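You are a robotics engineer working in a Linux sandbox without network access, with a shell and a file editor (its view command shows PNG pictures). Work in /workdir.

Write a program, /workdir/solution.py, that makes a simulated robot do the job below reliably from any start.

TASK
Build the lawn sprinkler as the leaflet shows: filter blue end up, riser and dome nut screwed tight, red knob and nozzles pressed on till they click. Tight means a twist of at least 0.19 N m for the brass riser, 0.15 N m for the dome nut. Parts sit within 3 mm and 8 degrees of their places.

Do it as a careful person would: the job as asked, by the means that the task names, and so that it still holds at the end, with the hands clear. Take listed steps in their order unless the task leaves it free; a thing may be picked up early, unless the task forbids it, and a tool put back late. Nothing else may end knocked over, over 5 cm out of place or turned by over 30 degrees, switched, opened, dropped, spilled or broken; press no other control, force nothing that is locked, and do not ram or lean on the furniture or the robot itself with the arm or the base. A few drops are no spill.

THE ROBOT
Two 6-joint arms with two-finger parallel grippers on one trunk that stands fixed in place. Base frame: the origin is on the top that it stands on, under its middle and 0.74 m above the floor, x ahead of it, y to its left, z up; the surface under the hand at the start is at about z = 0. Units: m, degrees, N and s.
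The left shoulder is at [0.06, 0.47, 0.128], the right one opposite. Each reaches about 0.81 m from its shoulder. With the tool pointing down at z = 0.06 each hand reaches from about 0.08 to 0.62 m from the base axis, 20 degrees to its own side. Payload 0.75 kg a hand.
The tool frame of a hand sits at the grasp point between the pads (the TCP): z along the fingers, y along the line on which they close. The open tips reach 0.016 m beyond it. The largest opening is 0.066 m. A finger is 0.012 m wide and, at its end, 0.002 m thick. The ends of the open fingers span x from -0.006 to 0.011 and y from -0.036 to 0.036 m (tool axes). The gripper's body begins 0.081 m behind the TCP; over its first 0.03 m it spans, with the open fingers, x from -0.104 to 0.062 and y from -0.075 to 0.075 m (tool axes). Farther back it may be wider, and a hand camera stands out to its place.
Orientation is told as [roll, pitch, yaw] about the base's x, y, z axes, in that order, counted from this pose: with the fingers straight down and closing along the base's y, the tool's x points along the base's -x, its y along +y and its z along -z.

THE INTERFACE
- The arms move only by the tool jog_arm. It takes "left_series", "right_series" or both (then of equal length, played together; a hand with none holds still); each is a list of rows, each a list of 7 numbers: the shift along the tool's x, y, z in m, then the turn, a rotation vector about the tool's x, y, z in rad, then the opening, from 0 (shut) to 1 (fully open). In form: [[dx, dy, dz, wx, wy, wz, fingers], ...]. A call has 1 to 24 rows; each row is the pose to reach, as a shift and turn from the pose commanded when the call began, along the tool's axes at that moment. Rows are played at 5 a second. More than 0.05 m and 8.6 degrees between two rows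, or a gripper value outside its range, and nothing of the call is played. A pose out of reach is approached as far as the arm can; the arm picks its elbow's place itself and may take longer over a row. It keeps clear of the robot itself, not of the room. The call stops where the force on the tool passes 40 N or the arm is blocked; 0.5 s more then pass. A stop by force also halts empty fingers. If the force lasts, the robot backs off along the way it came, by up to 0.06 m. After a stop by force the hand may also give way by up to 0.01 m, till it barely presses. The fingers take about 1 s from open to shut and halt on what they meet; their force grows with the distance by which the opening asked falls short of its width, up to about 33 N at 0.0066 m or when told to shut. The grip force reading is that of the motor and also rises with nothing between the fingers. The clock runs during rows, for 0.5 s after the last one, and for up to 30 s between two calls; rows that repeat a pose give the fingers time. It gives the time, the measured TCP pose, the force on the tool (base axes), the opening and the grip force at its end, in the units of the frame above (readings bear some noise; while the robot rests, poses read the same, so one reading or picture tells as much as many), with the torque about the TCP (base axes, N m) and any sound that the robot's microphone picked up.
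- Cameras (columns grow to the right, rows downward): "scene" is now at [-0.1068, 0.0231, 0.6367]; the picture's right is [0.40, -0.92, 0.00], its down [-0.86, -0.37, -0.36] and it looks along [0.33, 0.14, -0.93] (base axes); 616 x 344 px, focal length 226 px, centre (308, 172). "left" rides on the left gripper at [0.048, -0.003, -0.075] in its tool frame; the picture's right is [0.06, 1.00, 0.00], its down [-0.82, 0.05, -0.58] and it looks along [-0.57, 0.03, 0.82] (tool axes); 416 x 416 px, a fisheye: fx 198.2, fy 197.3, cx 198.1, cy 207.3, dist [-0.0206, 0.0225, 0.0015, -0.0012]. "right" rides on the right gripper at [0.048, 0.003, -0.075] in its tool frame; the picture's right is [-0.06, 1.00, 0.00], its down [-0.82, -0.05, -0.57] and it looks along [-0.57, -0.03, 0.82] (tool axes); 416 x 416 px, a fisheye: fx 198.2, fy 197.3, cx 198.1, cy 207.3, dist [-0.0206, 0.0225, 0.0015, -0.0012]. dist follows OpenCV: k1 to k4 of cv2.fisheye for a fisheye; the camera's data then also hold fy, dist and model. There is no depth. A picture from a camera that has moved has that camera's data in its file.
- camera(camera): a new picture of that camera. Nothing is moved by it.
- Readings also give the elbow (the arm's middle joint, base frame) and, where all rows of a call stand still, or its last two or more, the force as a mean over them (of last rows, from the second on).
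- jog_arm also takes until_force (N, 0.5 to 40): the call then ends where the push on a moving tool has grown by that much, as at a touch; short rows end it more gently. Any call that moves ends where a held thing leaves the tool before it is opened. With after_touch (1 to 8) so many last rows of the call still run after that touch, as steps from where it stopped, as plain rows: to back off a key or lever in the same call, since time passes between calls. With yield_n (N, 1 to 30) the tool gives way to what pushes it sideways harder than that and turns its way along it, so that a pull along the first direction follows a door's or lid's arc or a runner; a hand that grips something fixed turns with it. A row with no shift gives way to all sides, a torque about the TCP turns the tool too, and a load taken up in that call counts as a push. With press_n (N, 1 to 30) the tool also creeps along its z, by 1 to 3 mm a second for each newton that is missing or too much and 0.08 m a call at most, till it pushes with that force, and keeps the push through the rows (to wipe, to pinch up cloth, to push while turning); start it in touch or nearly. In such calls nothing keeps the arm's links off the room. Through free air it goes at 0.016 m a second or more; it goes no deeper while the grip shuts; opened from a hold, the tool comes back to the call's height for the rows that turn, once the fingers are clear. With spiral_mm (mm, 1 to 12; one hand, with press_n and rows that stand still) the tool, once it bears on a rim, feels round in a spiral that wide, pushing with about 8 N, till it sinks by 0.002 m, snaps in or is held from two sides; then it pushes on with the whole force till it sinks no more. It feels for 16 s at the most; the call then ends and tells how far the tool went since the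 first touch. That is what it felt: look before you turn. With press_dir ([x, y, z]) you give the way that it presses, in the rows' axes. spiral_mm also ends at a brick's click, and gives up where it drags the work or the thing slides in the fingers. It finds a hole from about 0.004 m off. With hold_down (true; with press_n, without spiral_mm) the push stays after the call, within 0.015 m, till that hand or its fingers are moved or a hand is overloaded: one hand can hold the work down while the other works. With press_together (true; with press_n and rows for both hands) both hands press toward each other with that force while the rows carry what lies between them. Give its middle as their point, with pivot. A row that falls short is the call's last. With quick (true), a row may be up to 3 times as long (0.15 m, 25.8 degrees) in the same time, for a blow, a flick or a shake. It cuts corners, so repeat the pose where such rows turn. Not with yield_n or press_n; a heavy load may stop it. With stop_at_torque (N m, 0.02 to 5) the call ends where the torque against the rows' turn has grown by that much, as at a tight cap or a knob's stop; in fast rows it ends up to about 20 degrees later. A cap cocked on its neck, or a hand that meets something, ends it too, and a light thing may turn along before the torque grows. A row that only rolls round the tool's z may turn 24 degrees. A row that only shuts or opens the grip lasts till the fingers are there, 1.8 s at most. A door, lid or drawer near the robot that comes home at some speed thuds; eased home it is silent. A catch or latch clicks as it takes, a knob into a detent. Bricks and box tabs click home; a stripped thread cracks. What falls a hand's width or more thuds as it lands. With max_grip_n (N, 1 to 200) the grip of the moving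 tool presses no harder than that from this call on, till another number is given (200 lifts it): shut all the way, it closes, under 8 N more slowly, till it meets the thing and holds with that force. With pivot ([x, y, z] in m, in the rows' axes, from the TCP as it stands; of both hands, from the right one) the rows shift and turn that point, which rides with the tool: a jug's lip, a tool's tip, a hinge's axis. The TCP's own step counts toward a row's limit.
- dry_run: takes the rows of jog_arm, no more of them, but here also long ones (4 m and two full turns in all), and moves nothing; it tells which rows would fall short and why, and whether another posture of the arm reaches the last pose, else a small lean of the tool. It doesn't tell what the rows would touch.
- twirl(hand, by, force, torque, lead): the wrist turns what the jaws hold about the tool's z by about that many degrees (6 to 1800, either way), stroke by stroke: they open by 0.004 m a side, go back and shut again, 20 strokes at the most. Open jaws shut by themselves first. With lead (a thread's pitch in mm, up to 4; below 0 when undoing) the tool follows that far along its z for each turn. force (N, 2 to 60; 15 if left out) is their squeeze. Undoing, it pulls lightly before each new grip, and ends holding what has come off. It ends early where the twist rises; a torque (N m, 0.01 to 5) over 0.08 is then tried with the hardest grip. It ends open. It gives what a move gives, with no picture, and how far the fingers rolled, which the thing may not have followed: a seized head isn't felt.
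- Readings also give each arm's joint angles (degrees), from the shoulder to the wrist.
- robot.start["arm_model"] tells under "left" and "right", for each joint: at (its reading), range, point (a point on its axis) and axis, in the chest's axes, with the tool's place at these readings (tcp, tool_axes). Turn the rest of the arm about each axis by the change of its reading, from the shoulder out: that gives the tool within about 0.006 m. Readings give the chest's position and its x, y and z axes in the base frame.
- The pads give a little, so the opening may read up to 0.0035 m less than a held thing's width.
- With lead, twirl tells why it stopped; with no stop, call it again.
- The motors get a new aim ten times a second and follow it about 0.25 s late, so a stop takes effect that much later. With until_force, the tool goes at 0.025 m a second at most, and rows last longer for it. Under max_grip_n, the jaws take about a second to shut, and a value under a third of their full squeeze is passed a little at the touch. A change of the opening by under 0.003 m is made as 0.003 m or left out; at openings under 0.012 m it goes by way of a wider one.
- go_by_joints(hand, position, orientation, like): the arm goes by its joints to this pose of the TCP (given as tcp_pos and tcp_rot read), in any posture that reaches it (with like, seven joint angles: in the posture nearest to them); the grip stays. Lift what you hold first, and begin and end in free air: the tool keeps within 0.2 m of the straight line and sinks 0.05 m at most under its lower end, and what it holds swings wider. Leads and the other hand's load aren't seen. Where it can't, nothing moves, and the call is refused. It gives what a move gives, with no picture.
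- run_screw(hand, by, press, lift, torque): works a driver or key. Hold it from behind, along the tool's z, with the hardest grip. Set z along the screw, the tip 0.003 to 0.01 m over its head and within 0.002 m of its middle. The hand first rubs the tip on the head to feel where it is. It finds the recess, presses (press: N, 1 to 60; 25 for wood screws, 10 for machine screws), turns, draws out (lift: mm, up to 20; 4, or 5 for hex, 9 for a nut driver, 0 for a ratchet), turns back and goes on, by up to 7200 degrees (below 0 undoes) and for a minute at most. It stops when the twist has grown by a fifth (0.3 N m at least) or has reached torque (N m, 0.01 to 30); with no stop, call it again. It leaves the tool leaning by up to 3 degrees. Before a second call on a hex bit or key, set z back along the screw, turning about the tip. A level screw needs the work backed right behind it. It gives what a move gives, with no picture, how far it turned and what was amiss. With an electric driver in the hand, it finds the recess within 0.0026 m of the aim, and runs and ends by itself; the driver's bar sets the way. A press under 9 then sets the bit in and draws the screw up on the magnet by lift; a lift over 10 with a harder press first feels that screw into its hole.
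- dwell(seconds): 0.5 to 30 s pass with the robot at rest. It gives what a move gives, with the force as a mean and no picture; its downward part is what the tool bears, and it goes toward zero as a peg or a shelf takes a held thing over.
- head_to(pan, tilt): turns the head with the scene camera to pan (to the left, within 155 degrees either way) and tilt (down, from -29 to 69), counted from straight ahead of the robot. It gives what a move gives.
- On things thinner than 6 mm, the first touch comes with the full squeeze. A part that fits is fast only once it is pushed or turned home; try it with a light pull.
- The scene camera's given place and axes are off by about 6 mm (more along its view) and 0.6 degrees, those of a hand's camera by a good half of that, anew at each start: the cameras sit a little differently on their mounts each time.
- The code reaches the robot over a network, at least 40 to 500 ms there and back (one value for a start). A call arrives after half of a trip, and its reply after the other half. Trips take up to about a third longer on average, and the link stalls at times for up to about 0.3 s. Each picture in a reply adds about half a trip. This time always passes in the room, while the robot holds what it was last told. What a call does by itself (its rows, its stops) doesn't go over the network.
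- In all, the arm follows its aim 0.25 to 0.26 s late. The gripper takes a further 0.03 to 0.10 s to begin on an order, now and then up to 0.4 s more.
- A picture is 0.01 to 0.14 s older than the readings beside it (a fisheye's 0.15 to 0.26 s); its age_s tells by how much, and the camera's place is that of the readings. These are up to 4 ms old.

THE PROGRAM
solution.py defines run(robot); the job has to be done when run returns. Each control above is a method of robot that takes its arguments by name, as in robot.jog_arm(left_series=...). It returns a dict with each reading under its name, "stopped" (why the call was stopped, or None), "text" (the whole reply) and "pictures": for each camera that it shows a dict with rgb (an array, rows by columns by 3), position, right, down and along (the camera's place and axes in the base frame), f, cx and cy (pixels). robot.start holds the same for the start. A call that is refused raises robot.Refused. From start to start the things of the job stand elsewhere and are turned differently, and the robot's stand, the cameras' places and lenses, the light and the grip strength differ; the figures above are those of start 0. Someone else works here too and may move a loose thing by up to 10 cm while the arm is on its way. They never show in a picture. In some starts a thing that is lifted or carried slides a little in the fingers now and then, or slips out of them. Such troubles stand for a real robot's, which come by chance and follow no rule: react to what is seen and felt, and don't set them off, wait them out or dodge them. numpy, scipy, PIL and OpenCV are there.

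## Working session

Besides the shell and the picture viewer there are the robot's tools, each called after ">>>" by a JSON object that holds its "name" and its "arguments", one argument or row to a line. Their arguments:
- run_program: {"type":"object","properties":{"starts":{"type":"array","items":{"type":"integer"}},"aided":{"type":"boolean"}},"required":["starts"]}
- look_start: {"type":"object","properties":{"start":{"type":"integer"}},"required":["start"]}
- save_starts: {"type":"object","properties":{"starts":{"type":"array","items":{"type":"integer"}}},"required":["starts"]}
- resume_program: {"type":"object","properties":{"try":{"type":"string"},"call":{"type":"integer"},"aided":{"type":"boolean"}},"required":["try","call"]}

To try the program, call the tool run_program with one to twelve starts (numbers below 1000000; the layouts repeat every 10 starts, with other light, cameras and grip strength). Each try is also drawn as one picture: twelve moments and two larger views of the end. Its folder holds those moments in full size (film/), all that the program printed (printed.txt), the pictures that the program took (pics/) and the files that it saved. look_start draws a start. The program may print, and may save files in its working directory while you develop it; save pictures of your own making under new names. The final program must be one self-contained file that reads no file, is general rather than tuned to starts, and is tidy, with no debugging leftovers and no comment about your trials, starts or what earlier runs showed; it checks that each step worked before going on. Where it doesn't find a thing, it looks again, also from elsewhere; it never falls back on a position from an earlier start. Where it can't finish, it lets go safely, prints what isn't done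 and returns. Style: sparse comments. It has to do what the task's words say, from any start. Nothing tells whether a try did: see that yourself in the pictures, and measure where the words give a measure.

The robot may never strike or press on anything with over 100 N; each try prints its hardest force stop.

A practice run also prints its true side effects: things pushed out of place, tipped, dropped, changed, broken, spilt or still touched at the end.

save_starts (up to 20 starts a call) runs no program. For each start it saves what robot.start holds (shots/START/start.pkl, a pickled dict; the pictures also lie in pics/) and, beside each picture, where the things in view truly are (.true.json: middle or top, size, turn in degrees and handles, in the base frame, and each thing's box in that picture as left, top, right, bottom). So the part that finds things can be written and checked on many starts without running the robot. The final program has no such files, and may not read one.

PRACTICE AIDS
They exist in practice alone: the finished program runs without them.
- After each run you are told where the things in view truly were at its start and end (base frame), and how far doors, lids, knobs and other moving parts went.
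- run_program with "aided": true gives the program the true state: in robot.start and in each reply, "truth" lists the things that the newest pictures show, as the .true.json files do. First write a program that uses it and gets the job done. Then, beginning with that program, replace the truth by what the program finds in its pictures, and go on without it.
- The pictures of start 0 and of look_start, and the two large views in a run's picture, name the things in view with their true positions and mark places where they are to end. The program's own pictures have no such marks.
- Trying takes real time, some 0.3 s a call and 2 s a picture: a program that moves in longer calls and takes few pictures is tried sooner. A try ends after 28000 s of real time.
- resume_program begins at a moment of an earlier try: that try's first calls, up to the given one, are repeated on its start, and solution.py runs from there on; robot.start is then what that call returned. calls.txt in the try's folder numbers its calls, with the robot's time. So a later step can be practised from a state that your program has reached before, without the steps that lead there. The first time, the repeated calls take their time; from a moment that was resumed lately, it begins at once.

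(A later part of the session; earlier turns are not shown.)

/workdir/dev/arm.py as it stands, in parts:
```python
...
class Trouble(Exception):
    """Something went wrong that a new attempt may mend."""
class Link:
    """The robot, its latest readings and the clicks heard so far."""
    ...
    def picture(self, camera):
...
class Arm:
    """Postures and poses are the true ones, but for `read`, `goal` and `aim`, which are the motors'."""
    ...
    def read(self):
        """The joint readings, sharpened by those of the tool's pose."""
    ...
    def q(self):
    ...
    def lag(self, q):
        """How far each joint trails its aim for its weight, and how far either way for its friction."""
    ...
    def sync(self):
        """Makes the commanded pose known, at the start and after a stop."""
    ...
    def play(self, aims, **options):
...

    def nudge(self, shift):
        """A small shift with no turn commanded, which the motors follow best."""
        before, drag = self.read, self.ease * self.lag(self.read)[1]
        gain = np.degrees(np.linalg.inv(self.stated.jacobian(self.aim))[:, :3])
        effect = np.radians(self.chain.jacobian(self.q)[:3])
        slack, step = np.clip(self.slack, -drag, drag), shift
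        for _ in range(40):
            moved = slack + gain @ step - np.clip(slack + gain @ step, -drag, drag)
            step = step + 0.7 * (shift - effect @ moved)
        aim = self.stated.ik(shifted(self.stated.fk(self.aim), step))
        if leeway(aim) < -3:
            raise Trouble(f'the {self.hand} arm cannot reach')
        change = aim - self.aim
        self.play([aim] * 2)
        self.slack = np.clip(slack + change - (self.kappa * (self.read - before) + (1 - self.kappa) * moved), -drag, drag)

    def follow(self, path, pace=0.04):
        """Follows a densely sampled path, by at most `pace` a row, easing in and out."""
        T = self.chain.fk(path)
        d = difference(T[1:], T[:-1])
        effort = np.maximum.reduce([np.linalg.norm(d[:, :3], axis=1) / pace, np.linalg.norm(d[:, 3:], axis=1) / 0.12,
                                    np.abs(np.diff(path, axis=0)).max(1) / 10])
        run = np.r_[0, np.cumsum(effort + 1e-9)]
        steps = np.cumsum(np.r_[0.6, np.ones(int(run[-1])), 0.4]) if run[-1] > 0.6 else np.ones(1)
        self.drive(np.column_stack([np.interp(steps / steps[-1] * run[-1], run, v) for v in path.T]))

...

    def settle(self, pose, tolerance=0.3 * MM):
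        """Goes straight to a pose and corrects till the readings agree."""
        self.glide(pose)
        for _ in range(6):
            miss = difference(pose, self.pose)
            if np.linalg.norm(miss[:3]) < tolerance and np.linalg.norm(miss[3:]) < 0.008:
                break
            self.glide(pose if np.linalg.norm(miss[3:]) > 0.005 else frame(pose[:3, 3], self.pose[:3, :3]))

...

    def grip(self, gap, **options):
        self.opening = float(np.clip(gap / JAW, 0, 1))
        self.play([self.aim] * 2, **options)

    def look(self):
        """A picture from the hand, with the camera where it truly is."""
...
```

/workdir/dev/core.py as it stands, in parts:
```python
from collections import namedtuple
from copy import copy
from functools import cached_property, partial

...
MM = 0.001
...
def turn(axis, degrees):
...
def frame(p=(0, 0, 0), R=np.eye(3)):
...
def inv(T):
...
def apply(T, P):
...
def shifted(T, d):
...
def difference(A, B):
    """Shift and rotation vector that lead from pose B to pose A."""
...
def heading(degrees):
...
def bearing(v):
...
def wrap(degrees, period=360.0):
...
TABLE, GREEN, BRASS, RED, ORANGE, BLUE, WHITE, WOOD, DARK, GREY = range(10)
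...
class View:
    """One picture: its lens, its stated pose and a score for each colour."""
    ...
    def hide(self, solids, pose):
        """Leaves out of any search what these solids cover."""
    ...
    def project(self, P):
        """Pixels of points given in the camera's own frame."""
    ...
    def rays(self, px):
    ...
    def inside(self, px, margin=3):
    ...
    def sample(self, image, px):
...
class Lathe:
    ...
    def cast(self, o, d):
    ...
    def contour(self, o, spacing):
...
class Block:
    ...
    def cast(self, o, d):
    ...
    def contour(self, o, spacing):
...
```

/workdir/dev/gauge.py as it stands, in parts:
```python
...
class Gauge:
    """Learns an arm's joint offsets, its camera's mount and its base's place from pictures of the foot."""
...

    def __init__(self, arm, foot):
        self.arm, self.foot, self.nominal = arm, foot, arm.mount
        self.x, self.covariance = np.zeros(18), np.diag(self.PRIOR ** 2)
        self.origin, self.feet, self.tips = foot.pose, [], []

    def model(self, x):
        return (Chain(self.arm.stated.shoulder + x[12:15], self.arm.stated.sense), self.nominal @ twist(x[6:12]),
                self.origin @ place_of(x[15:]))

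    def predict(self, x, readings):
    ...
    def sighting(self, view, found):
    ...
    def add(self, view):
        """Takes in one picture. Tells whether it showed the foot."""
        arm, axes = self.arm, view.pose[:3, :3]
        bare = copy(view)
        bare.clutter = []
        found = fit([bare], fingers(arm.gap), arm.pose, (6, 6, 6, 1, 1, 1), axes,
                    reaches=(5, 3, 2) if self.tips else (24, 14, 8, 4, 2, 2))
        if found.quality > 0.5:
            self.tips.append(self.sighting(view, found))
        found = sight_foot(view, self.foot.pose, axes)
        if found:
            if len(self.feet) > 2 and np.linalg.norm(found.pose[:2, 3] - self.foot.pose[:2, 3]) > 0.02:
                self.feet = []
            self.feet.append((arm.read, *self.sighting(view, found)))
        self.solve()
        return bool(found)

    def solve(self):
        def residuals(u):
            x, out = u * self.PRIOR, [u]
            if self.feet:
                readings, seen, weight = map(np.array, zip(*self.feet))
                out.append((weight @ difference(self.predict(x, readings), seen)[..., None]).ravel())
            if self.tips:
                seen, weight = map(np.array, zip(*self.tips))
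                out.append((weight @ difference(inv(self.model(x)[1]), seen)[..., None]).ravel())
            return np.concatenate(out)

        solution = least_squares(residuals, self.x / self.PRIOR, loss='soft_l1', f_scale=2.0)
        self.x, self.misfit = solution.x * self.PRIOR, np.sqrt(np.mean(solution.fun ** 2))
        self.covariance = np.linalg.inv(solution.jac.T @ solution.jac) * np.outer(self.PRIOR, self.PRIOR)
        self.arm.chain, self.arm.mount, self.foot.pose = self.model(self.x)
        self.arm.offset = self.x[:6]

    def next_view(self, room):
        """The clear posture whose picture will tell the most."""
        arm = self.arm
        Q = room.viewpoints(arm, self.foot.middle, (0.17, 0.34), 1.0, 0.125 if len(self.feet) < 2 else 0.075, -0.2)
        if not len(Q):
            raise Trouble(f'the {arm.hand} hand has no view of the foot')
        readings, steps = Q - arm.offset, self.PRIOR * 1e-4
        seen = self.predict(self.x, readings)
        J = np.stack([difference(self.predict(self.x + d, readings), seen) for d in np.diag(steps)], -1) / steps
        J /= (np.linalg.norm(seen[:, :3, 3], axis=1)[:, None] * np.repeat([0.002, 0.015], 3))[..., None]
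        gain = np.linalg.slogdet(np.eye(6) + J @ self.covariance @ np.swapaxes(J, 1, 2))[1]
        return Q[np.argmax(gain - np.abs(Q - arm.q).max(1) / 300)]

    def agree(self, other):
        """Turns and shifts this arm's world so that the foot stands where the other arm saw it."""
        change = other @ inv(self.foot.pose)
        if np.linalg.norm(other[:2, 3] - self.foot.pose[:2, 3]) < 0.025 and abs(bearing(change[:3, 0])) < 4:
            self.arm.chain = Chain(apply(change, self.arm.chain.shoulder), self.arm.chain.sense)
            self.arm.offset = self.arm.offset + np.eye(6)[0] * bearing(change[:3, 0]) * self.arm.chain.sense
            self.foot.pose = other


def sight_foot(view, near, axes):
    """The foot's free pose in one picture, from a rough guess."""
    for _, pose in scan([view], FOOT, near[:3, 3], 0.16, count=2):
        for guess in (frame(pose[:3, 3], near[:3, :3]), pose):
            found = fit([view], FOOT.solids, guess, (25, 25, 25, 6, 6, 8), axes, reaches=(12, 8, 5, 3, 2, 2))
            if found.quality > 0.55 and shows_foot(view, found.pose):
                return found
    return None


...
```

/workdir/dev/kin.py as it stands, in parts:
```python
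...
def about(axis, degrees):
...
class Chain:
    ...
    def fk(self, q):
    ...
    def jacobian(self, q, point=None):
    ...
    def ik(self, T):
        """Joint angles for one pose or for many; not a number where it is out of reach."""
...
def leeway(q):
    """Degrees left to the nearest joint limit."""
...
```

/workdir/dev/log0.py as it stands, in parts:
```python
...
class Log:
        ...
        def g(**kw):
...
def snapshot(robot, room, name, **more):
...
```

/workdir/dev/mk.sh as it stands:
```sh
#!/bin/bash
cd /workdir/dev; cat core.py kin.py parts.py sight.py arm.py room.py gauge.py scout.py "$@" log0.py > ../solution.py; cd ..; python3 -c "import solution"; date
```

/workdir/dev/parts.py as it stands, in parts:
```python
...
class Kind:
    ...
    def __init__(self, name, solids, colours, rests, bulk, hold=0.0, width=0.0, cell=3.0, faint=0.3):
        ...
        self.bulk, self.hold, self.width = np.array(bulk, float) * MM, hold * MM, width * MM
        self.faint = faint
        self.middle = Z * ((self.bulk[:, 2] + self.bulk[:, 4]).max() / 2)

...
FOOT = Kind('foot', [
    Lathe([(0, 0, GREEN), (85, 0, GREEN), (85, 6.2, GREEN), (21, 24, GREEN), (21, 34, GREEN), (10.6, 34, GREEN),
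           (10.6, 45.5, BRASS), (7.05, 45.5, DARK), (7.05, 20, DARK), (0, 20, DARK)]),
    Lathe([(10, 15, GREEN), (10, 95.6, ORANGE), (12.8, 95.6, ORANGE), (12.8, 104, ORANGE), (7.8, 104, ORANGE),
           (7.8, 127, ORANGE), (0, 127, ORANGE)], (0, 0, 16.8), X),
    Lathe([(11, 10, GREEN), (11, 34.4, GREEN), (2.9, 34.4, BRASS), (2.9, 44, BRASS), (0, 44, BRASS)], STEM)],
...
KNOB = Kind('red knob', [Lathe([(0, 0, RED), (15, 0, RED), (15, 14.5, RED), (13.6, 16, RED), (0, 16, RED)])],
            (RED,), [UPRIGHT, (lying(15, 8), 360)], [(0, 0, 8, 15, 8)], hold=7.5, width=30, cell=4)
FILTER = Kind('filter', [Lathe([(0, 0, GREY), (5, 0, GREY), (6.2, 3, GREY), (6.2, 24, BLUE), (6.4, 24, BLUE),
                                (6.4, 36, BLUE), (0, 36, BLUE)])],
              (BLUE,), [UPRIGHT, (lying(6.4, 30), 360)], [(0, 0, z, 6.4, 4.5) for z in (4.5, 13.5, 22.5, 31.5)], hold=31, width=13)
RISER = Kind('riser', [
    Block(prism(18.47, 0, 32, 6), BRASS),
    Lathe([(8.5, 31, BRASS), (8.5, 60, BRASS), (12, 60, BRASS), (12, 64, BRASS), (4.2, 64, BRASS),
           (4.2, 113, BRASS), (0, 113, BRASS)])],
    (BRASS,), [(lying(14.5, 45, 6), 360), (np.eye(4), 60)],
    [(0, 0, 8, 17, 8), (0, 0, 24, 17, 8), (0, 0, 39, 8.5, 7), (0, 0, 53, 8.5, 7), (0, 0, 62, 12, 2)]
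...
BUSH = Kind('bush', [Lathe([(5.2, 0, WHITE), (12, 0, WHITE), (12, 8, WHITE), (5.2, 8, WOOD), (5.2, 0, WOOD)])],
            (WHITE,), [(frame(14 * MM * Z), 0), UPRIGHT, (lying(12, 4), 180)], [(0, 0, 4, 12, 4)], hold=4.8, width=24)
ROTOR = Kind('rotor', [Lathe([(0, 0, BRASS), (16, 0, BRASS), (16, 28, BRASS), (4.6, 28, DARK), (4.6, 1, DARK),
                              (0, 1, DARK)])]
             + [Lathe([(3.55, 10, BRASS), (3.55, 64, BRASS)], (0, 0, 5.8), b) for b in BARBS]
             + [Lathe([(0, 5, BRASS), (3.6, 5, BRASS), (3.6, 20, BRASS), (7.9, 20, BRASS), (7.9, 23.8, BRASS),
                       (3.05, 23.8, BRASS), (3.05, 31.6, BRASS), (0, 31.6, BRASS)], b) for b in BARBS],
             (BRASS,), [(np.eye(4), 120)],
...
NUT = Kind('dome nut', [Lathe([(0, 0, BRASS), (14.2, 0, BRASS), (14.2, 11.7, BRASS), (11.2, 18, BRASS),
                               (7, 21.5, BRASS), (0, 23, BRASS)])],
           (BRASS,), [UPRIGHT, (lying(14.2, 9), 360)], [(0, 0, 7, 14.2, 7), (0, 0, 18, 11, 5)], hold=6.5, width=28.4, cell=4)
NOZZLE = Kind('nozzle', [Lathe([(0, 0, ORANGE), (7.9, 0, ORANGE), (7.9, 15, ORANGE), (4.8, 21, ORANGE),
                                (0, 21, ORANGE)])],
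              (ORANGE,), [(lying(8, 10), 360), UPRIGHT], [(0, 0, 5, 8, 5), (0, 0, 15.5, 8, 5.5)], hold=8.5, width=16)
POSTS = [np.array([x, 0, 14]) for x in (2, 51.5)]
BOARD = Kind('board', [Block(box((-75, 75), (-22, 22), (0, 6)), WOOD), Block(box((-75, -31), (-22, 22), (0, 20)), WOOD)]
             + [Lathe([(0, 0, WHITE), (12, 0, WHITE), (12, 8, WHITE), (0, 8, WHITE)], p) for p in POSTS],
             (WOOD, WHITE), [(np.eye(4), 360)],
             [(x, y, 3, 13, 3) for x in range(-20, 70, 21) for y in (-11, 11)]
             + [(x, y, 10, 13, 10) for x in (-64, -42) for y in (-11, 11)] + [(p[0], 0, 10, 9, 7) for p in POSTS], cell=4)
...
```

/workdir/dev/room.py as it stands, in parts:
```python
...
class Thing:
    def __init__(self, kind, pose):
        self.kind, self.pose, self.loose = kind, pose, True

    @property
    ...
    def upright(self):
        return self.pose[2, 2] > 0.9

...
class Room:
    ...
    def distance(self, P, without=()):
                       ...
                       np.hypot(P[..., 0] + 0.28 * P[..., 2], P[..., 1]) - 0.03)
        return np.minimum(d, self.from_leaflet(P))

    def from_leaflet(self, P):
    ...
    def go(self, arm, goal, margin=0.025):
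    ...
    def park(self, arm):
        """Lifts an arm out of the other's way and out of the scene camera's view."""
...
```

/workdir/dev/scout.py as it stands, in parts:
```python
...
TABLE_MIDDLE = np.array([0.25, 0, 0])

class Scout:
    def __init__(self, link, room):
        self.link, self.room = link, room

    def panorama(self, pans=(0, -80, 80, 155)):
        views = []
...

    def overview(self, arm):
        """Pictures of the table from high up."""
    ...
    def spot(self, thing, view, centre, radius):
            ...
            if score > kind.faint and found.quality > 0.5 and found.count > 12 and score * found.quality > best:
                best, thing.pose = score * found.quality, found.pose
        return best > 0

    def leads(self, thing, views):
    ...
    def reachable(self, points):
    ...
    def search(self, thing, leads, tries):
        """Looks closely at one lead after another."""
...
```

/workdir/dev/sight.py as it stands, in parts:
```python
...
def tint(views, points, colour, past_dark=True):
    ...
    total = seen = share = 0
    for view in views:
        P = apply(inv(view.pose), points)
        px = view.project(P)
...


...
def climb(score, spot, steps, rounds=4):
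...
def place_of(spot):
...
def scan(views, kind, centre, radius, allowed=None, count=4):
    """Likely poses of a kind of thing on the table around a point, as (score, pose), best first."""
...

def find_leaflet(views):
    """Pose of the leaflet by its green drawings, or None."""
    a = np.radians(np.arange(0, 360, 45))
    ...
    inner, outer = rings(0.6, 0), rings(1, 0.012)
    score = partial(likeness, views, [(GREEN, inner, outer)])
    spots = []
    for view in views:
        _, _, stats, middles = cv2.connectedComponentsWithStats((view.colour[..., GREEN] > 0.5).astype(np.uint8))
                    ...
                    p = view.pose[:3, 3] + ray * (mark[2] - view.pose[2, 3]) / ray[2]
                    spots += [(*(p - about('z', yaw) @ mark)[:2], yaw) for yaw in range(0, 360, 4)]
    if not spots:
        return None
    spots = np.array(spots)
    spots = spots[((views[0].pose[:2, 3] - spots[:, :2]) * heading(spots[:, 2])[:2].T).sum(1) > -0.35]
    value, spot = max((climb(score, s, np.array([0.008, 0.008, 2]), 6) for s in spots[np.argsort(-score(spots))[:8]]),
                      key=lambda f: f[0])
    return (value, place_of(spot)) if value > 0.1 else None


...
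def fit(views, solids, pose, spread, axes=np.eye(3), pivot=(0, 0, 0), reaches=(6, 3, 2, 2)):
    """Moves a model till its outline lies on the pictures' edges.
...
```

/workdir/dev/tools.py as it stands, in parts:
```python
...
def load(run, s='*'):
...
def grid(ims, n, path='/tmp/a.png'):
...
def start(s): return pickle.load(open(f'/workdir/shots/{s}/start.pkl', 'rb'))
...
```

View /tmp/a.png

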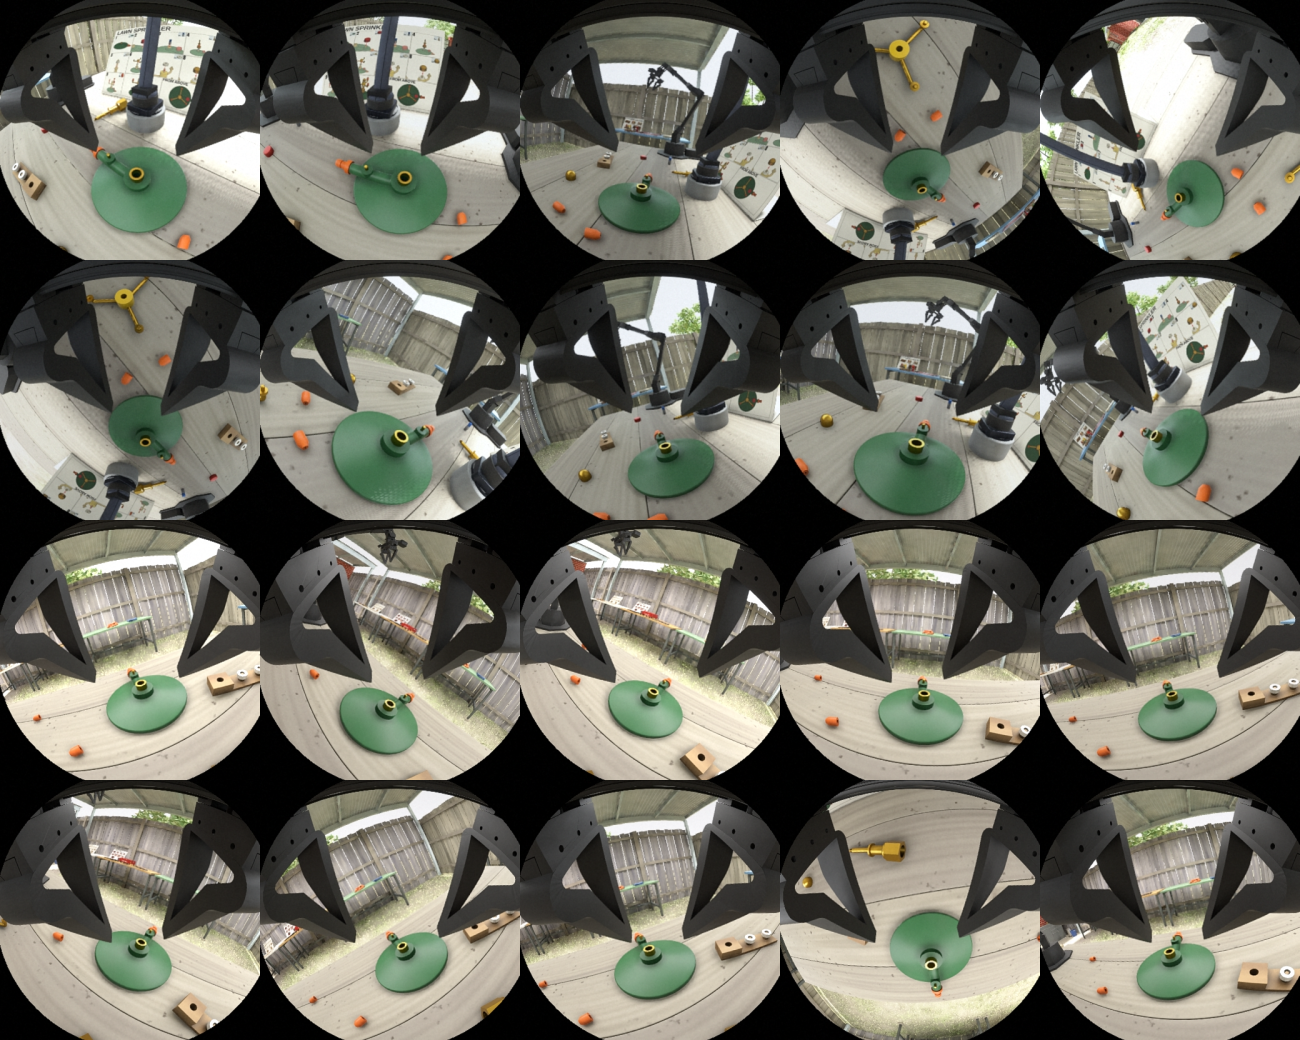

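```bash
cd /workdir/dev; export PYTHONPATH=$PYTHONPATH:.; python3 - <<'E'
s = open('gauge.py').read()
s = s[:s.index("def sight_foot")] + '''def sight_foot(view, near, axes):
    """The foot's free pose in one picture, from a rough guess."""
    for _, pose in scan([view], FOOT, near[:3, 3], 0.16, count=2):
        for guess in (frame(pose[:3, 3], near[:3, :3]), pose):
            found = fit([view], FOOT.solids, guess, (25, 25, 25, 6, 6, 8), axes, reaches=(12, 8, 5, 3, 2, 2))
            if found.quality > 0.6 and min(showing(view, FOOT.solids, found.pose, c) for c in (GREEN, ORANGE)) > 0.55:
                return found
    return None
'''
open('gauge.py', 'w').write(s)
s = open('sight.py').read()
s += '''

def showing(view, solids, pose, colour):
    """How well the picture has a colour where a model's visible faces have it."""
    T = inv(view.pose) @ pose
    corners = view.project(np.vstack([apply(T @ s.T, s.contour(inv(T @ s.T)[:3, 3], 0.02)[0]) for s in solids]))
    low, high = np.clip(corners.min(0), 0, view.size - 1), np.clip(corners.max(0), 0, view.size - 1)
    px = np.stack(np.meshgrid(*[np.arange(a, b, max(0.5, (b - a) / 120)) for a, b in zip(low, high)]), -1).reshape(-1, 2)
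    px = px[view.inside(px)]
    _, colours, owner = cast([(solids, T)] + view.clutter, view.rays(px))
    px = px[(owner == 0) & (colours == colour)]
    return float(view.sample(view.colour[..., colour], px).mean()) if len(px) > 4 else 0.0
'''
open('sight.py', 'w').write(s)
E
cat > /tmp/c2.py <<'E'
from tools import *
import sys, time
class FakeLink:
    def __init__(s, L): s.reading = L[0][2]; s.robot = s
    def note(s, **k): pass
def truefoot(L):
    for n, kw, r in L:
        for t in r.get('truth', []) if isinstance(r.get('truth', []), list) else r['truth']['things']:
            if t['name'] == 'sprinkler foot': return frame(np.array(t['centre']) * [1, 1, 0] - 0.021 * heading(t['yaw']), turn(Z, t['yaw']))
for s in map(int, sys.argv[2:]):
    L = load(int(sys.argv[1]), s); link = FakeLink(L)
    F = truefoot(L); arms = {h: Arm(link, h) for h in ('left', 'right')}
    for hand, a in arms.items():
        foot = Thing(FOOT, shifted(F, [0.008, -0.006, 0]) @ frame(R=turn(Z, 3))); g = Gauge(a, foot); out = ''
        for i, (n, kw, r) in enumerate(L):
            if n == 'note' and kw['tag'] == 'low' and kw['hand'] == hand:
                link.reading = L[i - 1][2]; link.picture = lambda c: View(L[i + 1][2]['pictures'][c])
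                ok = g.add(a.look()); out += f'{"-+"[ok]}{g.misfit:.1f} '
        print(s, hand, out, g.x[:6], g.x[12:15] / MM, (foot.pose - F)[:2, 3] / MM, len(g.tips))
E
python3 /tmp/c2.py 17 10 11 13 14
python3 - <<'E'
from tools import *
L = load(17, 14)
grid([r['pictures']['scene']['rgb'] for n, kw, r in L if n == 'camera' and kw['camera'] == 'scene'][2:6], 2)
E
```

```text
10 left +0.3 +0.4 -0.4 +0.6 +0.6 +0.6 +0.7 -0.7 +0.7 -3.4  [-0.01  0.42  0.08  0.72 -1.4  -4.11] [ 0.01 -0.01  0.27] [ 3.1  -0.76] 10
10 right +0.4 +0.5 -0.5 +0.7 +0.7 +0.7 +0.8 +0.8 +0.8 +0.8  [ 0.01  0.33  0.07 -3.26 -0.81  0.2 ] [-0.01 -0.    0.51] [12.61 -4.22] 10
11 left +0.2 +0.7 +1.0 -1.0 +1.1 +1.1 +1.1 +1.1 +1.2 +1.2  [-0.01 -0.08 -0.23  0.79  0.31  1.85] [ 0.01 -0.01 -1.39] [-0.48 -2.83] 10
11 right +0.3 +0.6 +0.6 +0.7 +0.8 +0.9 +0.9 +0.9 -0.8 +0.9  [-0.01  0.1   0.44  1.32 -0.01  1.99] [ 0.02 -0.01  1.11] [-5.88  1.78] 10
13 left +0.2 +0.3 +0.4 +0.5 -0.5 +0.6 +0.8 +0.8 +0.8 +0.8  [-0.01  0.12 -0.   -0.33  1.23  1.89] [ 0.02 -0.01 -0.09] [-3.03  1.08] 10
13 right +0.3 +0.4 +0.5 -0.5 +0.5 +0.5 +0.6 +0.6 +0.6 +0.6  [-0.01  0.23 -0.47  1.31  0.7   1.09] [ 0.02 -0.02 -2.5 ] [-3.35  3.81] 10
14 left +0.3 +0.5 +0.6 +0.7 +0.8 +0.8 +0.8 +0.8 +0.8 +0.8  [-0.01  0.22 -0.12 -0.05  0.75 -0.87] [ 0.02 -0.01 -0.27] [-1.91  0.26] 10
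14 right +0.3 +0.4 +0.5 +0.6 +0.7 +0.7 +0.7 +0.7 +0.8 +0.8  [-0.01  0.11  0.17  0.74 -0.68 -0.68] [ 0.01 -0.01  0.62] [-0.64  1.57] 10
```

View /tmp/a.png

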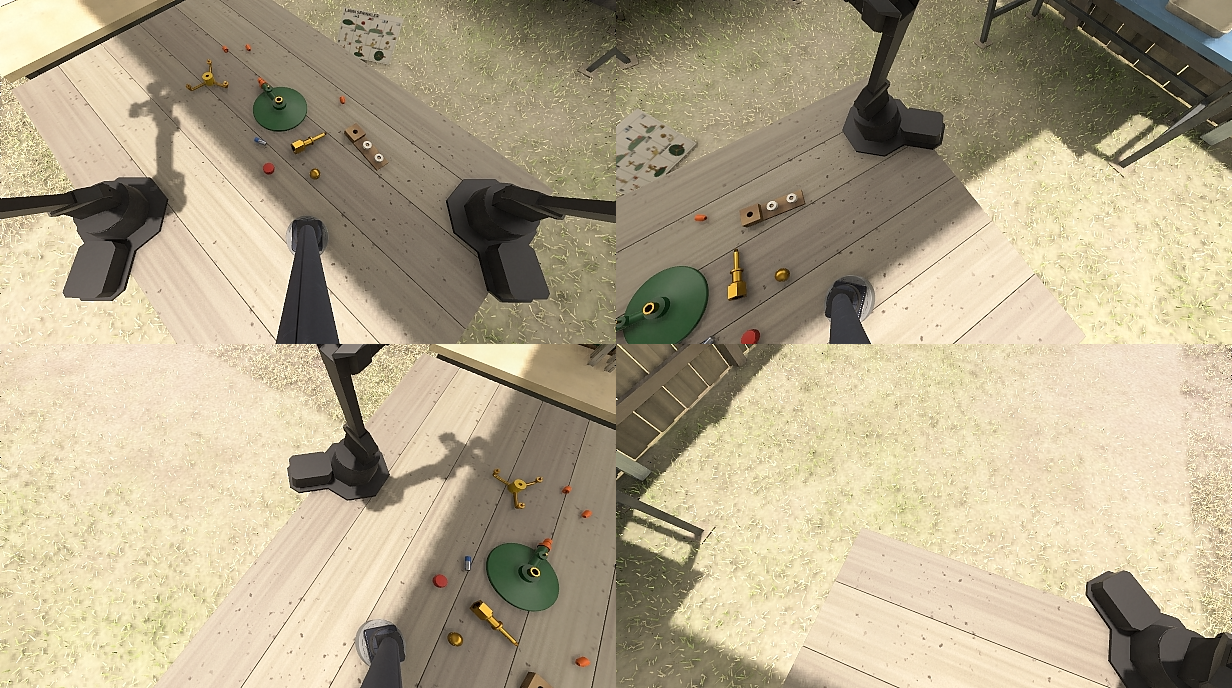

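```bash
cd /workdir/dev; python3 - <<'E'
s = open('gauge.py').read()
a = s.index("    def __init__(self, arm, foot):"); b = s.index("    def model(self, x):")
s = s[:a] + '''    def __init__(self, arm, foot):
        self.arm, self.foot, self.nominal = arm, foot, arm.mount
        self.x, self.covariance = np.zeros(18), np.diag(self.PRIOR ** 2)
        self.origin, self.feet, self.tips = foot.pose, [], []

''' + s[b:]
a = s.index("        found = sight_foot(view, self.foot.pose, axes)"); b = s.index("    def next_view")
s = s[:a] + '''        found = sight_foot(view, self.foot.pose, axes)
        if found:
            moved = np.linalg.norm(found.pose[:2, 3] - self.foot.pose[:2, 3]) > (0.015 if len(self.feet) > 2 else 0.05)
            if moved or not self.feet:
                self.feet, self.x[15:] = [], 0
                self.origin = place_of([*found.pose[:2, 3], bearing(found.pose[:3, 0])])
            self.feet.append((arm.read, *self.sighting(view, found)))
        self.solve()
        return bool(found)

    def residuals(self, u):
        x, out = u * self.PRIOR, [u]
        if self.feet:
            readings, seen, weight = map(np.array, zip(*self.feet))
            out.append((weight @ difference(self.predict(x, readings), seen)[..., None]).ravel())
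        if self.tips:
            seen, weight = map(np.array, zip(*self.tips))
            out.append((weight @ difference(inv(self.model(x)[1]), seen)[..., None]).ravel())
        return np.concatenate(out)

    def solve(self):
        while True:
            solution = least_squares(self.residuals, self.x / self.PRIOR, loss='soft_l1', f_scale=2.0)
            misfits = np.linalg.norm(solution.fun[18:].reshape(-1, 6), axis=1)
            if misfits.max(initial=0) < 10:
                break
            worst = misfits.argmax()
            self.feet.pop(worst) if worst < len(self.feet) else self.tips.pop(worst - len(self.feet))
        self.x, self.misfit = solution.x * self.PRIOR, np.sqrt(np.mean(solution.fun ** 2))
        self.covariance = np.linalg.inv(solution.jac.T @ solution.jac) * np.outer(self.PRIOR, self.PRIOR)
        self.arm.chain, self.arm.mount, self.foot.pose = self.model(self.x)
        self.arm.offset = self.x[:6]

    def run(self, room):
        """Takes pictures of the foot till the arm is known. Returns where this arm sees the foot."""
        for k in range(30):
            if len(self.feet) >= 10 and len(self.tips) >= 4:
                return self.foot.pose
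            self.arm.opening = (1, 0.6)[k % 2]
            with suppress(Trouble):
                room.go(self.arm, self.next_view(room))
                self.add(self.arm.look())
        raise Trouble(f'the {self.arm.hand} camera did not see the foot well enough')

''' + s[b:]
a = s.index("    def agree(self, other):"); b = s.index("def sight_foot")
s = s[:a].rstrip() + '''


def reconcile(arms, feet):
    """Turns each arm about its waist till both see the foot in one place, and returns that place."""
    def turned(swings):
        return [frame(a.chain.shoulder) @ frame(R=about('z', s)) @ frame(-a.chain.shoulder) @ foot
                for a, s, foot in zip(arms, swings, feet)]

    def residuals(swings):
        return np.r_[swings, difference(*turned(swings))[[0, 1, 5]] / [0.002, 0.002, 0.012]]

    solution = least_squares(residuals, np.zeros(2))
    if np.linalg.norm(solution.fun) > 6:
        return feet[-1]
    feet = turned(solution.x)
    middle = (feet[0][:3, 3] + feet[1][:3, 3]) / 2
    for arm, swing, foot in zip(arms, solution.x, feet):
        arm.offset = arm.offset + np.eye(6)[0] * swing * arm.chain.sense
        arm.chain = Chain(arm.chain.shoulder + middle - foot[:3, 3], arm.chain.sense)
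    return frame(middle, feet[0][:3, :3])


''' + s[b:]
s = s.replace('''        """Takes in one picture. Tells whether it showed the foot."""\n''', '').replace("        self.solve()\n        return bool(found)\n", "        self.solve()\n")
open('gauge.py', 'w').write(s)

s = open('core.py').read()
s = s.replace("from copy import copy\n", "from contextlib import suppress\nfrom copy import copy\n")
open('core.py', 'w').write(s)

s = open('sight.py').read()
s = s.replace("    spots = spots[((views[0].pose[:2, 3] - spots[:, :2]) * heading(spots[:, 2])[:2].T).sum(1) > -0.35]\n",
"""    spots = spots[((views[0].pose[:2, 3] - spots[:, :2]) * heading(spots[:, 2])[:2].T).sum(1) > -0.35]
""").replace('''                    spots += [(*(p - about('z', yaw) @ mark)[:2], yaw) for yaw in range(0, 360, 4)]
    if not spots:
        return None
    spots = np.array(spots)
    spots = spots[((views[0].pose[:2, 3] - spots[:, :2]) * heading(spots[:, 2])[:2].T).sum(1) > -0.35]
    value, spot = max((climb(score, s, np.array([0.008, 0.008, 2]), 6) for s in spots[np.argsort(-score(spots))[:8]]),
                      key=lambda f: f[0])
    return (value, place_of(spot)) if value > 0.1 else None
''', '''                    spots.append(np.column_stack([(p - about('z', yaws) @ mark)[:, :2], yaws]))
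    spots = np.vstack(spots)
    facing = ((view.pose[:2, 3] - spots[:, :2]) * heading(spots[:, 2])[:2].T).sum(1) > -0.35
    spots = spots[facing & (np.linalg.norm(spots[:, :2] - [0.15, 0], axis=1) < 0.75)]
    if not len(spots):
        return 0.0, None
    value, spot = max((climb(score, s, np.array([0.008, 0.008, 2]), 6) for s in spots[np.argsort(-score(spots))[:8]]),
                      key=lambda f: f[0])
    return value, place_of(spot)
''').replace('''def find_leaflet(views):
    """Pose of the leaflet by its green drawings, or None."""''', '''def find_leaflet(view):
    """Score and pose of the leaflet, found by its green drawings."""''').replace("score = partial(likeness, views, [(GREEN, inner, outer)])\n    spots = []\n", "score = partial(likeness, [view], [(GREEN, inner, outer)])\n    spots, yaws = [np.zeros((0, 3))], np.arange(0, 360, 4.0)\n")
a = s.index("    for view in views:\n        _, _, stats"); b = s.index("    spots = np.vstack(spots)")
body = s[a:b].split('\n')[1:]
s = s[:a] + '\n'.join(l[4:] for l in body) + s[b:]
open('sight.py', 'w').write(s)

s = open('room.py').read()
s = s.replace('''        return np.minimum(d, self.from_leaflet(P))
''', '''        return np.minimum.reduce([d, self.from_leaflet(P), np.maximum(0.76 - np.abs(P[..., 1]), P[..., 2] - 0.25)])
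''').replace("return self.pose[2, 2] > 0.9", "return bool(self.pose[2, 2] > 0.9)")
s = s.replace("        self.kind, self.pose, self.loose = kind, pose, True\n", "        self.kind, self.pose, self.seat = kind, pose, None\n")
open('room.py', 'w').write(s)

s = open('arm.py').read()
a = s.index("    def nudge"); b = s.index("    def follow")
s = s[:a] + '''    def nudge(self, shift):
        """A small shift with no turn commanded, which the motors follow best."""
        drag = 0.8 * self.lag(self.read)[1]
        gain = np.degrees(np.linalg.inv(self.stated.jacobian(self.aim))[:, :3])
        effect = np.radians(self.chain.jacobian(self.q)[:3])
        slack, step = np.clip(self.slack, -drag, drag), shift
        for _ in range(40):
            moved = slack + gain @ step - np.clip(slack + gain @ step, -drag, drag)
            step = step + 0.7 * (shift - effect @ moved)
        aim = self.stated.ik(shifted(self.stated.fk(self.aim), step))
        if leeway(aim) < -3:
            raise Trouble(f'the {self.hand} arm cannot reach')
        self.slack = np.clip(slack + aim - self.aim, -drag, drag)
        self.play([aim] * 2)

''' + s[b:]
a = s.index("    def settle"); b = s.index("    def grip")
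s = s[:a] + '''    def close_in(self, pose, tip, way=-Z, patience=3 * MM):
        """Creeps along `way` till the point `tip` of the tool is where `pose` has it, or till it is held up.

        Returns the distance that is left."""
        def miss():
            return apply(pose, tip) - apply(self.pose, tip)

        strain = 0.0
        while miss() @ way > 0.4 * MM and strain < patience:
            before = miss()
            left = before @ way
            stride = min(left + 0.2 * MM, np.clip(left / 4, 1.2 * MM, 3 * MM))
            self.nudge((0.6 if strain < MM else 0.2) * (before - left * way) + stride * way)
            short = stride - (left - miss() @ way)
            strain = strain + short if short > stride / 2 else max(0.0, 0.7 * strain + short)
            self.link.robot.note(tag='creep', miss=miss(), strain=strain)
        return miss() @ way

''' + s[b:]
open('arm.py', 'w').write(s)

s = open('scout.py').read()
s = s.replace("def panorama(self, pans=(0, -80, 80, 155)):", "def panorama(self, pans=(80, -80, 0)):")
s = s.replace('''                best, thing.pose = score * found.quality, found.pose
        return best > 0
''', '''                best, chosen = score * found.quality, found.pose
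        if best:
            if thing.pose is not None and thing.upright and chosen[2, 2] > 0.9:
                spin = bearing((thing.pose[:3, :3].T @ chosen[:3, :3])[:, 0])
                chosen = chosen @ frame(R=about('z', (wrap(spin, kind.period) if kind.period else 0) - spin))
            thing.pose = chosen
        return best > 0
''')
s += '''
    def locate(self, thing, near=None):
        """Finds a thing: where it was last, then wherever wider pictures suggest, then all over the table."""
        if near is not None and self.search(thing, [near], 1):
            return
        for arm in self.room.arms:
            self.room.park(arm)
        views = self.panorama()
        if self.search(thing, self.leads(thing, views), 3):
            return
        for arm in self.room.arms:
            views = self.overview(arm)
            self.room.park(arm)
            if self.search(thing, self.leads(thing, views), 3):
                return
        grid = np.array([(x, y, 0.01) for x in np.arange(0, 0.7, 0.16) for y in np.arange(-0.48, 0.5, 0.16)])
        grid = grid[self.reachable(grid)]
        if not self.search(thing, sorted(grid, key=lambda p: np.linalg.norm(p - (TABLE_MIDDLE if near is None else near))), 30):
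            raise Lost(f'the {thing.kind.name} was not found')

    def note_leaflet(self, views, foot):
        for view in views:
            view = copy(view)
            view.free = view.free.copy()
            view.hide(FOOT.solids, foot.pose)
            score, pose = find_leaflet(view)
            if score > self.leaflet_score:
                self.leaflet_score, self.room.leaflet = score, pose

    def survey(self):
        """Finds the foot and the leaflet, calibrates both arms and finds all the parts."""
        room = self.room
        for arm in room.arms:
            arm.sync()
        views = [View(self.link.robot.start['pictures']['scene'])] + self.panorama((60, -60))
        foot = Thing(FOOT, self.rough_foot(views))
        room.things.append(foot)
        self.note_leaflet(views, foot)
        for arm in room.arms:
            room.go(arm, np.array([arm.q[0], -10, 68, 0, 105, arm.q[5]]))
            room.park(arm)
        views = self.panorama()
        foot.pose = self.rough_foot(views)
        self.note_leaflet(views, foot)
        feet = []
        for arm in room.arms:
            self.note_leaflet(self.overview(arm), foot)
            room.park(arm)
        for arm in room.arms:
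            gauge = Gauge(arm, foot)
            feet.append(gauge.run(room))
            print(arm.hand, gauge.x[:6], round(gauge.misfit, 2), foot.pose[:2, 3] / MM, round(bearing(foot.pose[:3, 0]), 1))
            room.park(arm)
        foot.pose = reconcile(room.arms, feet)
        self.leaflet_score = min(self.leaflet_score, 0.3)
        for arm in room.arms:
            views += self.overview(arm)
            room.park(arm)
        self.note_leaflet(views[-8:], foot)
        for kind in (ROTOR, RISER, KNOB, NUT, NOZZLE, NOZZLE, NOZZLE, FILTER, BOARD):
            thing = Thing(kind, None)
            if not self.search(thing, self.leads(thing, views), 4):
                self.locate(thing)
            room.things.append(thing)
        room.things += [Thing(BUSH, room.things[-1].pose @ frame(post * MM)) for post in POSTS]

    def rough_foot(self, views):
        found = [f for view in views for f in scan([view], FOOT, TABLE_MIDDLE, 0.5, count=2)]
        if not found:
            raise Lost('the foot was not found')
        return max(found, key=lambda f: f[0])[1]
'''
s = s.replace("        self.link, self.room = link, room\n", "        self.link, self.room, self.leaflet_score = link, room, 0.25\n").replace("class Scout:", "class Lost(Exception):\n    \"\"\"A thing that the job needs is nowhere to be seen.\"\"\"\n\n\nclass Scout:")
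open('scout.py', 'w').write(s)

s = open('parts.py').read()
s = s.replace("        self.faint = faint\n", "        self.faint, self.period = faint, next(period for pose, period in rests if pose[2, 2] > 0.9)\n")
open('parts.py', 'w').write(s)
E
cat > e10.py <<'E'
def main(robot):
    link = Link(robot)
    room = Room([Arm(link, h) for h in ('left', 'right')])
    scout = Scout(link, room)
    scout.survey()
    snapshot(robot, room, 'surveyed')
    print(room.leaflet is not None and room.leaflet[:2, 3], scout.leaflet_score, [(t.kind.name[:3], *(t.middle[:2] / MM).round().astype(int).tolist(), t.upright) for t in room.things])
E
./mk.sh e10.py; sed -n '/^def find_leaflet/,/^Fit/p' sight.py | tail -22
```

```text
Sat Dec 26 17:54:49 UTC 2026

    inner, outer = rings(0.6, 0), rings(1, 0.012)
    score = partial(likeness, [view], [(GREEN, inner, outer)])
    spots, yaws = [np.zeros((0, 3))], np.arange(0, 360, 4.0)
    _, _, stats, middles = cv2.connectedComponentsWithStats((view.colour[..., GREEN] > 0.5).astype(np.uint8))
    blobs = [k for k in np.argsort(-stats[:, 4])[1:16] if stats[k, 4] > 8]
    for ray in view.rays(middles[blobs]) @ view.pose[:3, :3].T:
        for mark in inner.reshape(-1, len(a), 3).mean(1)[[0, 2, 6, 7]]:
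            if ray[2] < -0.2:
                p = view.pose[:3, 3] + ray * (mark[2] - view.pose[2, 3]) / ray[2]
                spots.append(np.column_stack([(p - about('z', yaws) @ mark)[:, :2], yaws]))
    spots = np.vstack(spots)
    facing = ((view.pose[:2, 3] - spots[:, :2]) * heading(spots[:, 2])[:2].T).sum(1) > -0.35
    spots = spots[facing & (np.linalg.norm(spots[:, :2] - [0.15, 0], axis=1) < 0.75)]
    if not len(spots):
        return 0.0, None
    value, spot = max((climb(score, s, np.array([0.008, 0.008, 2]), 6) for s in spots[np.argsort(-score(spots))[:8]]),
                      key=lambda f: f[0])
    return value, place_of(spot)


Fit = namedtuple('Fit', 'pose quality count information')
```

>>> {"name": "run_program", "arguments": {
  "starts": [10,11,14,13],
  "aided": true
}}

```text
start 10: the program ran to its end; ended at 285 s after 123 calls; force stops 0; side effects: none; picture: runs/018_start10/film.png
truly, at the start (base frame, m): sprinkler foot middle [0.157, 0.073, 0.023], turned -90.0 degrees; water filter middle [0.09, -0.241, 0.018], turned -89.0 degrees; nylon bush middle [0.354, -0.164, 0.018], turned 108.0 degrees; nylon bush middle [0.339, -0.117, 0.018], turned 108.0 degrees; sprinkler rotor middle [0.313, 0.336, 0.016], turned -76.0 degrees; brass riser middle [0.03, -0.11, 0.013], turned -17.0 degrees; spray nozzle middle [0.278, 0.195, 0.008], turned -6.0 degrees; spray nozzle middle [0.196, 0.524, 0.008], turned 153.0 degrees; spray nozzle middle [0.201, 0.211, 0.008], turned 16.0 degrees; dome nut middle [0.346, 0.085, 0.012], turned -105.0 degrees; flow knob middle [0.216, -0.259, 0.008], turned -132.0 degrees; parts board middle [0.338, -0.115, 0.01], turned 108.0 degrees
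truly, at the end (base frame, m): sprinkler foot middle [0.157, 0.073, 0.023], turned -90.0 degrees; water filter middle [0.09, -0.241, 0.018], turned -89.0 degrees; nylon bush middle [0.354, -0.164, 0.018], turned 108.0 degrees; nylon bush middle [0.339, -0.117, 0.018], turned 108.0 degrees; sprinkler rotor middle [0.313, 0.336, 0.016], turned -76.0 degrees; brass riser middle [0.03, -0.11, 0.013], turned -17.0 degrees; spray nozzle middle [0.278, 0.195, 0.008], turned -6.0 degrees; spray nozzle middle [0.196, 0.524, 0.008], turned 153.0 degrees; spray nozzle middle [0.201, 0.211, 0.008], turned 16.0 degrees; dome nut middle [0.346, 0.085, 0.012], turned -105.0 degrees; flow knob middle [0.216, -0.259, 0.008], turned -132.0 degrees; parts board middle [0.338, -0.115, 0.01], turned 108.0 degrees
left [-0.    0.21  0.05  0.65 -1.35 -3.97] 1.11 [160.36  93.04] -91.1
right [ 0.02  0.15  0.2  -3.17 -0.8   0.36] 0.75 [169.13  89.5 ] -91.7
[-0.17 -0.07] 0.3 [('foo', 161, 92, True), ('rot', 300, 330, True), ('ris', 29, -110, False), ('red', 218, -261, True), ('dom', 349, 82, True), ('noz', 204, 209, False), ('noz', 281, 192, False), ('noz', 201, 522, False), ('fil', 92, -244, True), ('boa', 340, -117, True), ('bus', 341, -119, True), ('bus', 356, -166, True)]

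start 11: the program ran to its end; ended at 340 s after 131 calls; force stops 0; side effects: none; picture: runs/018_start11/film.png
truly, at the start (base frame, m): sprinkler foot middle [0.347, 0.125, 0.023], turned 134.0 degrees; water filter middle [0.439, -0.097, 0.018], turned 47.0 degrees; nylon bush middle [0.17, -0.082, 0.018], turned 35.0 degrees; nylon bush middle [0.211, -0.054, 0.018], turned 35.0 degrees; sprinkler rotor middle [0.52, 0.339, 0.016], turned 32.0 degrees; brass riser middle [0.547, 0.035, 0.013], turned -88.0 degrees; spray nozzle middle [0.483, 0.183, 0.008], turned 161.0 degrees; spray nozzle middle [0.479, -0.01, 0.008], turned 53.0 degrees; spray nozzle middle [0.596, 0.22, 0.008], turned 158.0 degrees; dome nut middle [0.419, -0.041, 0.012], turned -31.0 degrees; flow knob middle [0.387, -0.13, 0.008], turned -137.0 degrees; leaflet middle [0.227, 0.3, 0.133], turned 58.0 degrees; parts board middle [0.213, -0.052, 0.01], turned 35.0 degrees
truly, at the end (base frame, m): sprinkler foot middle [0.347, 0.125, 0.023], turned 134.0 degrees; water filter middle [0.439, -0.097, 0.018], turned 47.0 degrees; nylon bush middle [0.17, -0.082, 0.018], turned 35.0 degrees; nylon bush middle [0.211, -0.054, 0.018], turned 35.0 degrees; sprinkler rotor middle [0.52, 0.339, 0.016], turned 32.0 degrees; brass riser middle [0.547, 0.035, 0.013], turned -88.0 degrees; spray nozzle middle [0.483, 0.183, 0.008], turned 161.0 degrees; spray nozzle middle [0.479, -0.01, 0.008], turned 53.0 degrees; spray nozzle middle [0.596, 0.22, 0.008], turned 158.0 degrees; dome nut middle [0.419, -0.041, 0.012], turned -31.0 degrees; flow knob middle [0.387, -0.13, 0.008], turned -137.0 degrees; parts board middle [0.213, -0.052, 0.01], turned 35.0 degrees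; leaflet middle [0.227, 0.3, 0.133], turned 58.0 degrees
left [-0.   -0.11 -0.26  0.81  0.37  1.86] 1.18 [361.04 106.97] 133.9
right [-0.    0.26  0.23  1.26  0.03  2.15] 0.86 [355.97 112.04] 134.0
[0.23 0.29] 0.6284455166188302 [('foo', 362, 108, True), ('rot', 529, 324, True), ('ris', 547, 37, False), ('red', 386, -132, True), ('dom', 418, -42, True), ('noz', 478, -11, False), ('noz', 483, 182, False), ('noz', 596, 218, False), ('fil', 438, -98, True), ('boa', 212, -53, True), ('bus', 211, -54, True), ('bus', 170, -82, True)]

start 14: the program ran to its end; ended at 337 s after 129 calls; force stops 0; side effects: none; picture: runs/018_start14/film.png
truly, at the start (base frame, m): sprinkler foot middle [0.418, 0.098, 0.023], turned 34.0 degrees; water filter middle [0.279, 0.137, 0.007], turned -26.0 degrees; nylon bush middle [0.22, -0.199, 0.018], turned 35.0 degrees; nylon bush middle [0.261, -0.17, 0.018], turned 35.0 degrees; sprinkler rotor middle [0.5, 0.338, 0.016], turned 36.0 degrees; brass riser middle [0.278, -0.008, 0.013], turned -57.0 degrees; spray nozzle middle [0.43, -0.111, 0.008], turned 7.0 degrees; spray nozzle middle [0.658, 0.294, 0.008], turned -145.0 degrees; spray nozzle middle [0.662, 0.212, 0.008], turned 27.0 degrees; dome nut middle [0.176, -0.021, 0.012], turned 37.0 degrees; flow knob middle [0.191, 0.107, 0.008], turned -102.0 degrees; parts board middle [0.263, -0.169, 0.01], turned 35.0 degrees
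truly, at the end (base frame, m): sprinkler foot middle [0.418, 0.098, 0.023], turned 34.0 degrees; water filter middle [0.279, 0.137, 0.007], turned -26.0 degrees; nylon bush middle [0.22, -0.199, 0.018], turned 35.0 degrees; nylon bush middle [0.261, -0.17, 0.018], turned 35.0 degrees; sprinkler rotor middle [0.5, 0.338, 0.016], turned 36.0 degrees; brass riser middle [0.278, -0.008, 0.013], turned -57.0 degrees; spray nozzle middle [0.43, -0.111, 0.008], turned 7.0 degrees; spray nozzle middle [0.658, 0.294, 0.008], turned -145.0 degrees; spray nozzle middle [0.662, 0.212, 0.008], turned 27.0 degrees; dome nut middle [0.176, -0.021, 0.012], turned 37.0 degrees; flow knob middle [0.191, 0.107, 0.008], turned -102.0 degrees; parts board middle [0.263, -0.169, 0.01], turned 35.0 degrees
left [ 0.    0.25 -0.16 -0.06  0.75 -0.82] 0.83 [398.84  86.42] 34.1
right [-0.01  0.1   0.2   0.77 -0.71 -0.63] 0.91 [399.95  87.98] 34.5
False 0.25 [('foo', 400, 88, True), ('rot', 509, 327, True), ('ris', 275, -4, False), ('red', 190, 108, True), ('dom', 175, -21, True), ('noz', 430, -109, False), ('noz', 656, 297, False), ('noz', 661, 214, False), ('fil', 286, 146, True), ('boa', 262, -169, True), ('bus', 261, -170, True), ('bus', 220, -198, True)]

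start 13: the program ran to its end; ended at 339 s after 135 calls; force stops 0; side effects: none; picture: runs/018_start13/film.png
truly, at the start (base frame, m): sprinkler foot middle [0.492, 0.08, 0.023], turned 46.0 degrees; water filter middle [0.457, -0.297, 0.018], turned -145.0 degrees; nylon bush middle [0.564, -0.182, 0.018], turned 109.0 degrees; nylon bush middle [0.548, -0.135, 0.018], turned 109.0 degrees; sprinkler rotor middle [0.097, 0.114, 0.016], turned 140.0 degrees; brass riser middle [0.374, -0.136, 0.013], turned -65.0 degrees; spray nozzle middle [0.291, 0.295, 0.008], turned -30.0 degrees; spray nozzle middle [0.075, 0.234, 0.008], turned -43.0 degrees; spray nozzle middle [0.313, 0.107, 0.008], turned -23.0 degrees; dome nut middle [0.526, -0.283, 0.012], turned 86.0 degrees; flow knob middle [0.406, -0.237, 0.008], turned 100.0 degrees; parts board middle [0.547, -0.133, 0.01], turned 109.0 degrees; leaflet middle [0.26, -0.37, 0.133], turned 131.0 degrees
truly, at the end (base frame, m): sprinkler foot middle [0.492, 0.08, 0.023], turned 46.0 degrees; water filter middle [0.457, -0.297, 0.018], turned -145.0 degrees; nylon bush middle [0.564, -0.182, 0.018], turned 109.0 degrees; nylon bush middle [0.548, -0.135, 0.018], turned 109.0 degrees; sprinkler rotor middle [0.097, 0.114, 0.016], turned 140.0 degrees; brass riser middle [0.374, -0.136, 0.013], turned -65.0 degrees; spray nozzle middle [0.291, 0.295, 0.008], turned -30.0 degrees; spray nozzle middle [0.075, 0.234, 0.008], turned -43.0 degrees; spray nozzle middle [0.313, 0.107, 0.008], turned -23.0 degrees; dome nut middle [0.526, -0.283, 0.012], turned 86.0 degrees; flow knob middle [0.406, -0.237, 0.008], turned 100.0 degrees; parts board middle [0.547, -0.133, 0.01], turned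 109.0 degrees; leaflet middle [0.26, -0.37, 0.133], turned 131.0 degrees
left [ 0.01  0.19 -0.11 -0.35  1.28  1.98] 0.75 [474.39  65.75] 45.8
right [-0.01  0.31 -0.28  1.4   0.56  0.93] 0.86 [473.3   68.47] 46.6
[ 0.26 -0.36] 0.417357498915384 [('foo', 476, 67, True), ('rot', 106, 128, True), ('ris', 371, -131, False), ('red', 405, -234, True), ('dom', 525, -281, True), ('noz', 72, 234, False), ('noz', 311, 109, False), ('noz', 288, 296, False), ('fil', 456, -294, True), ('boa', 545, -131, True), ('bus', 546, -133, True), ('bus', 562, -180, True)]
```

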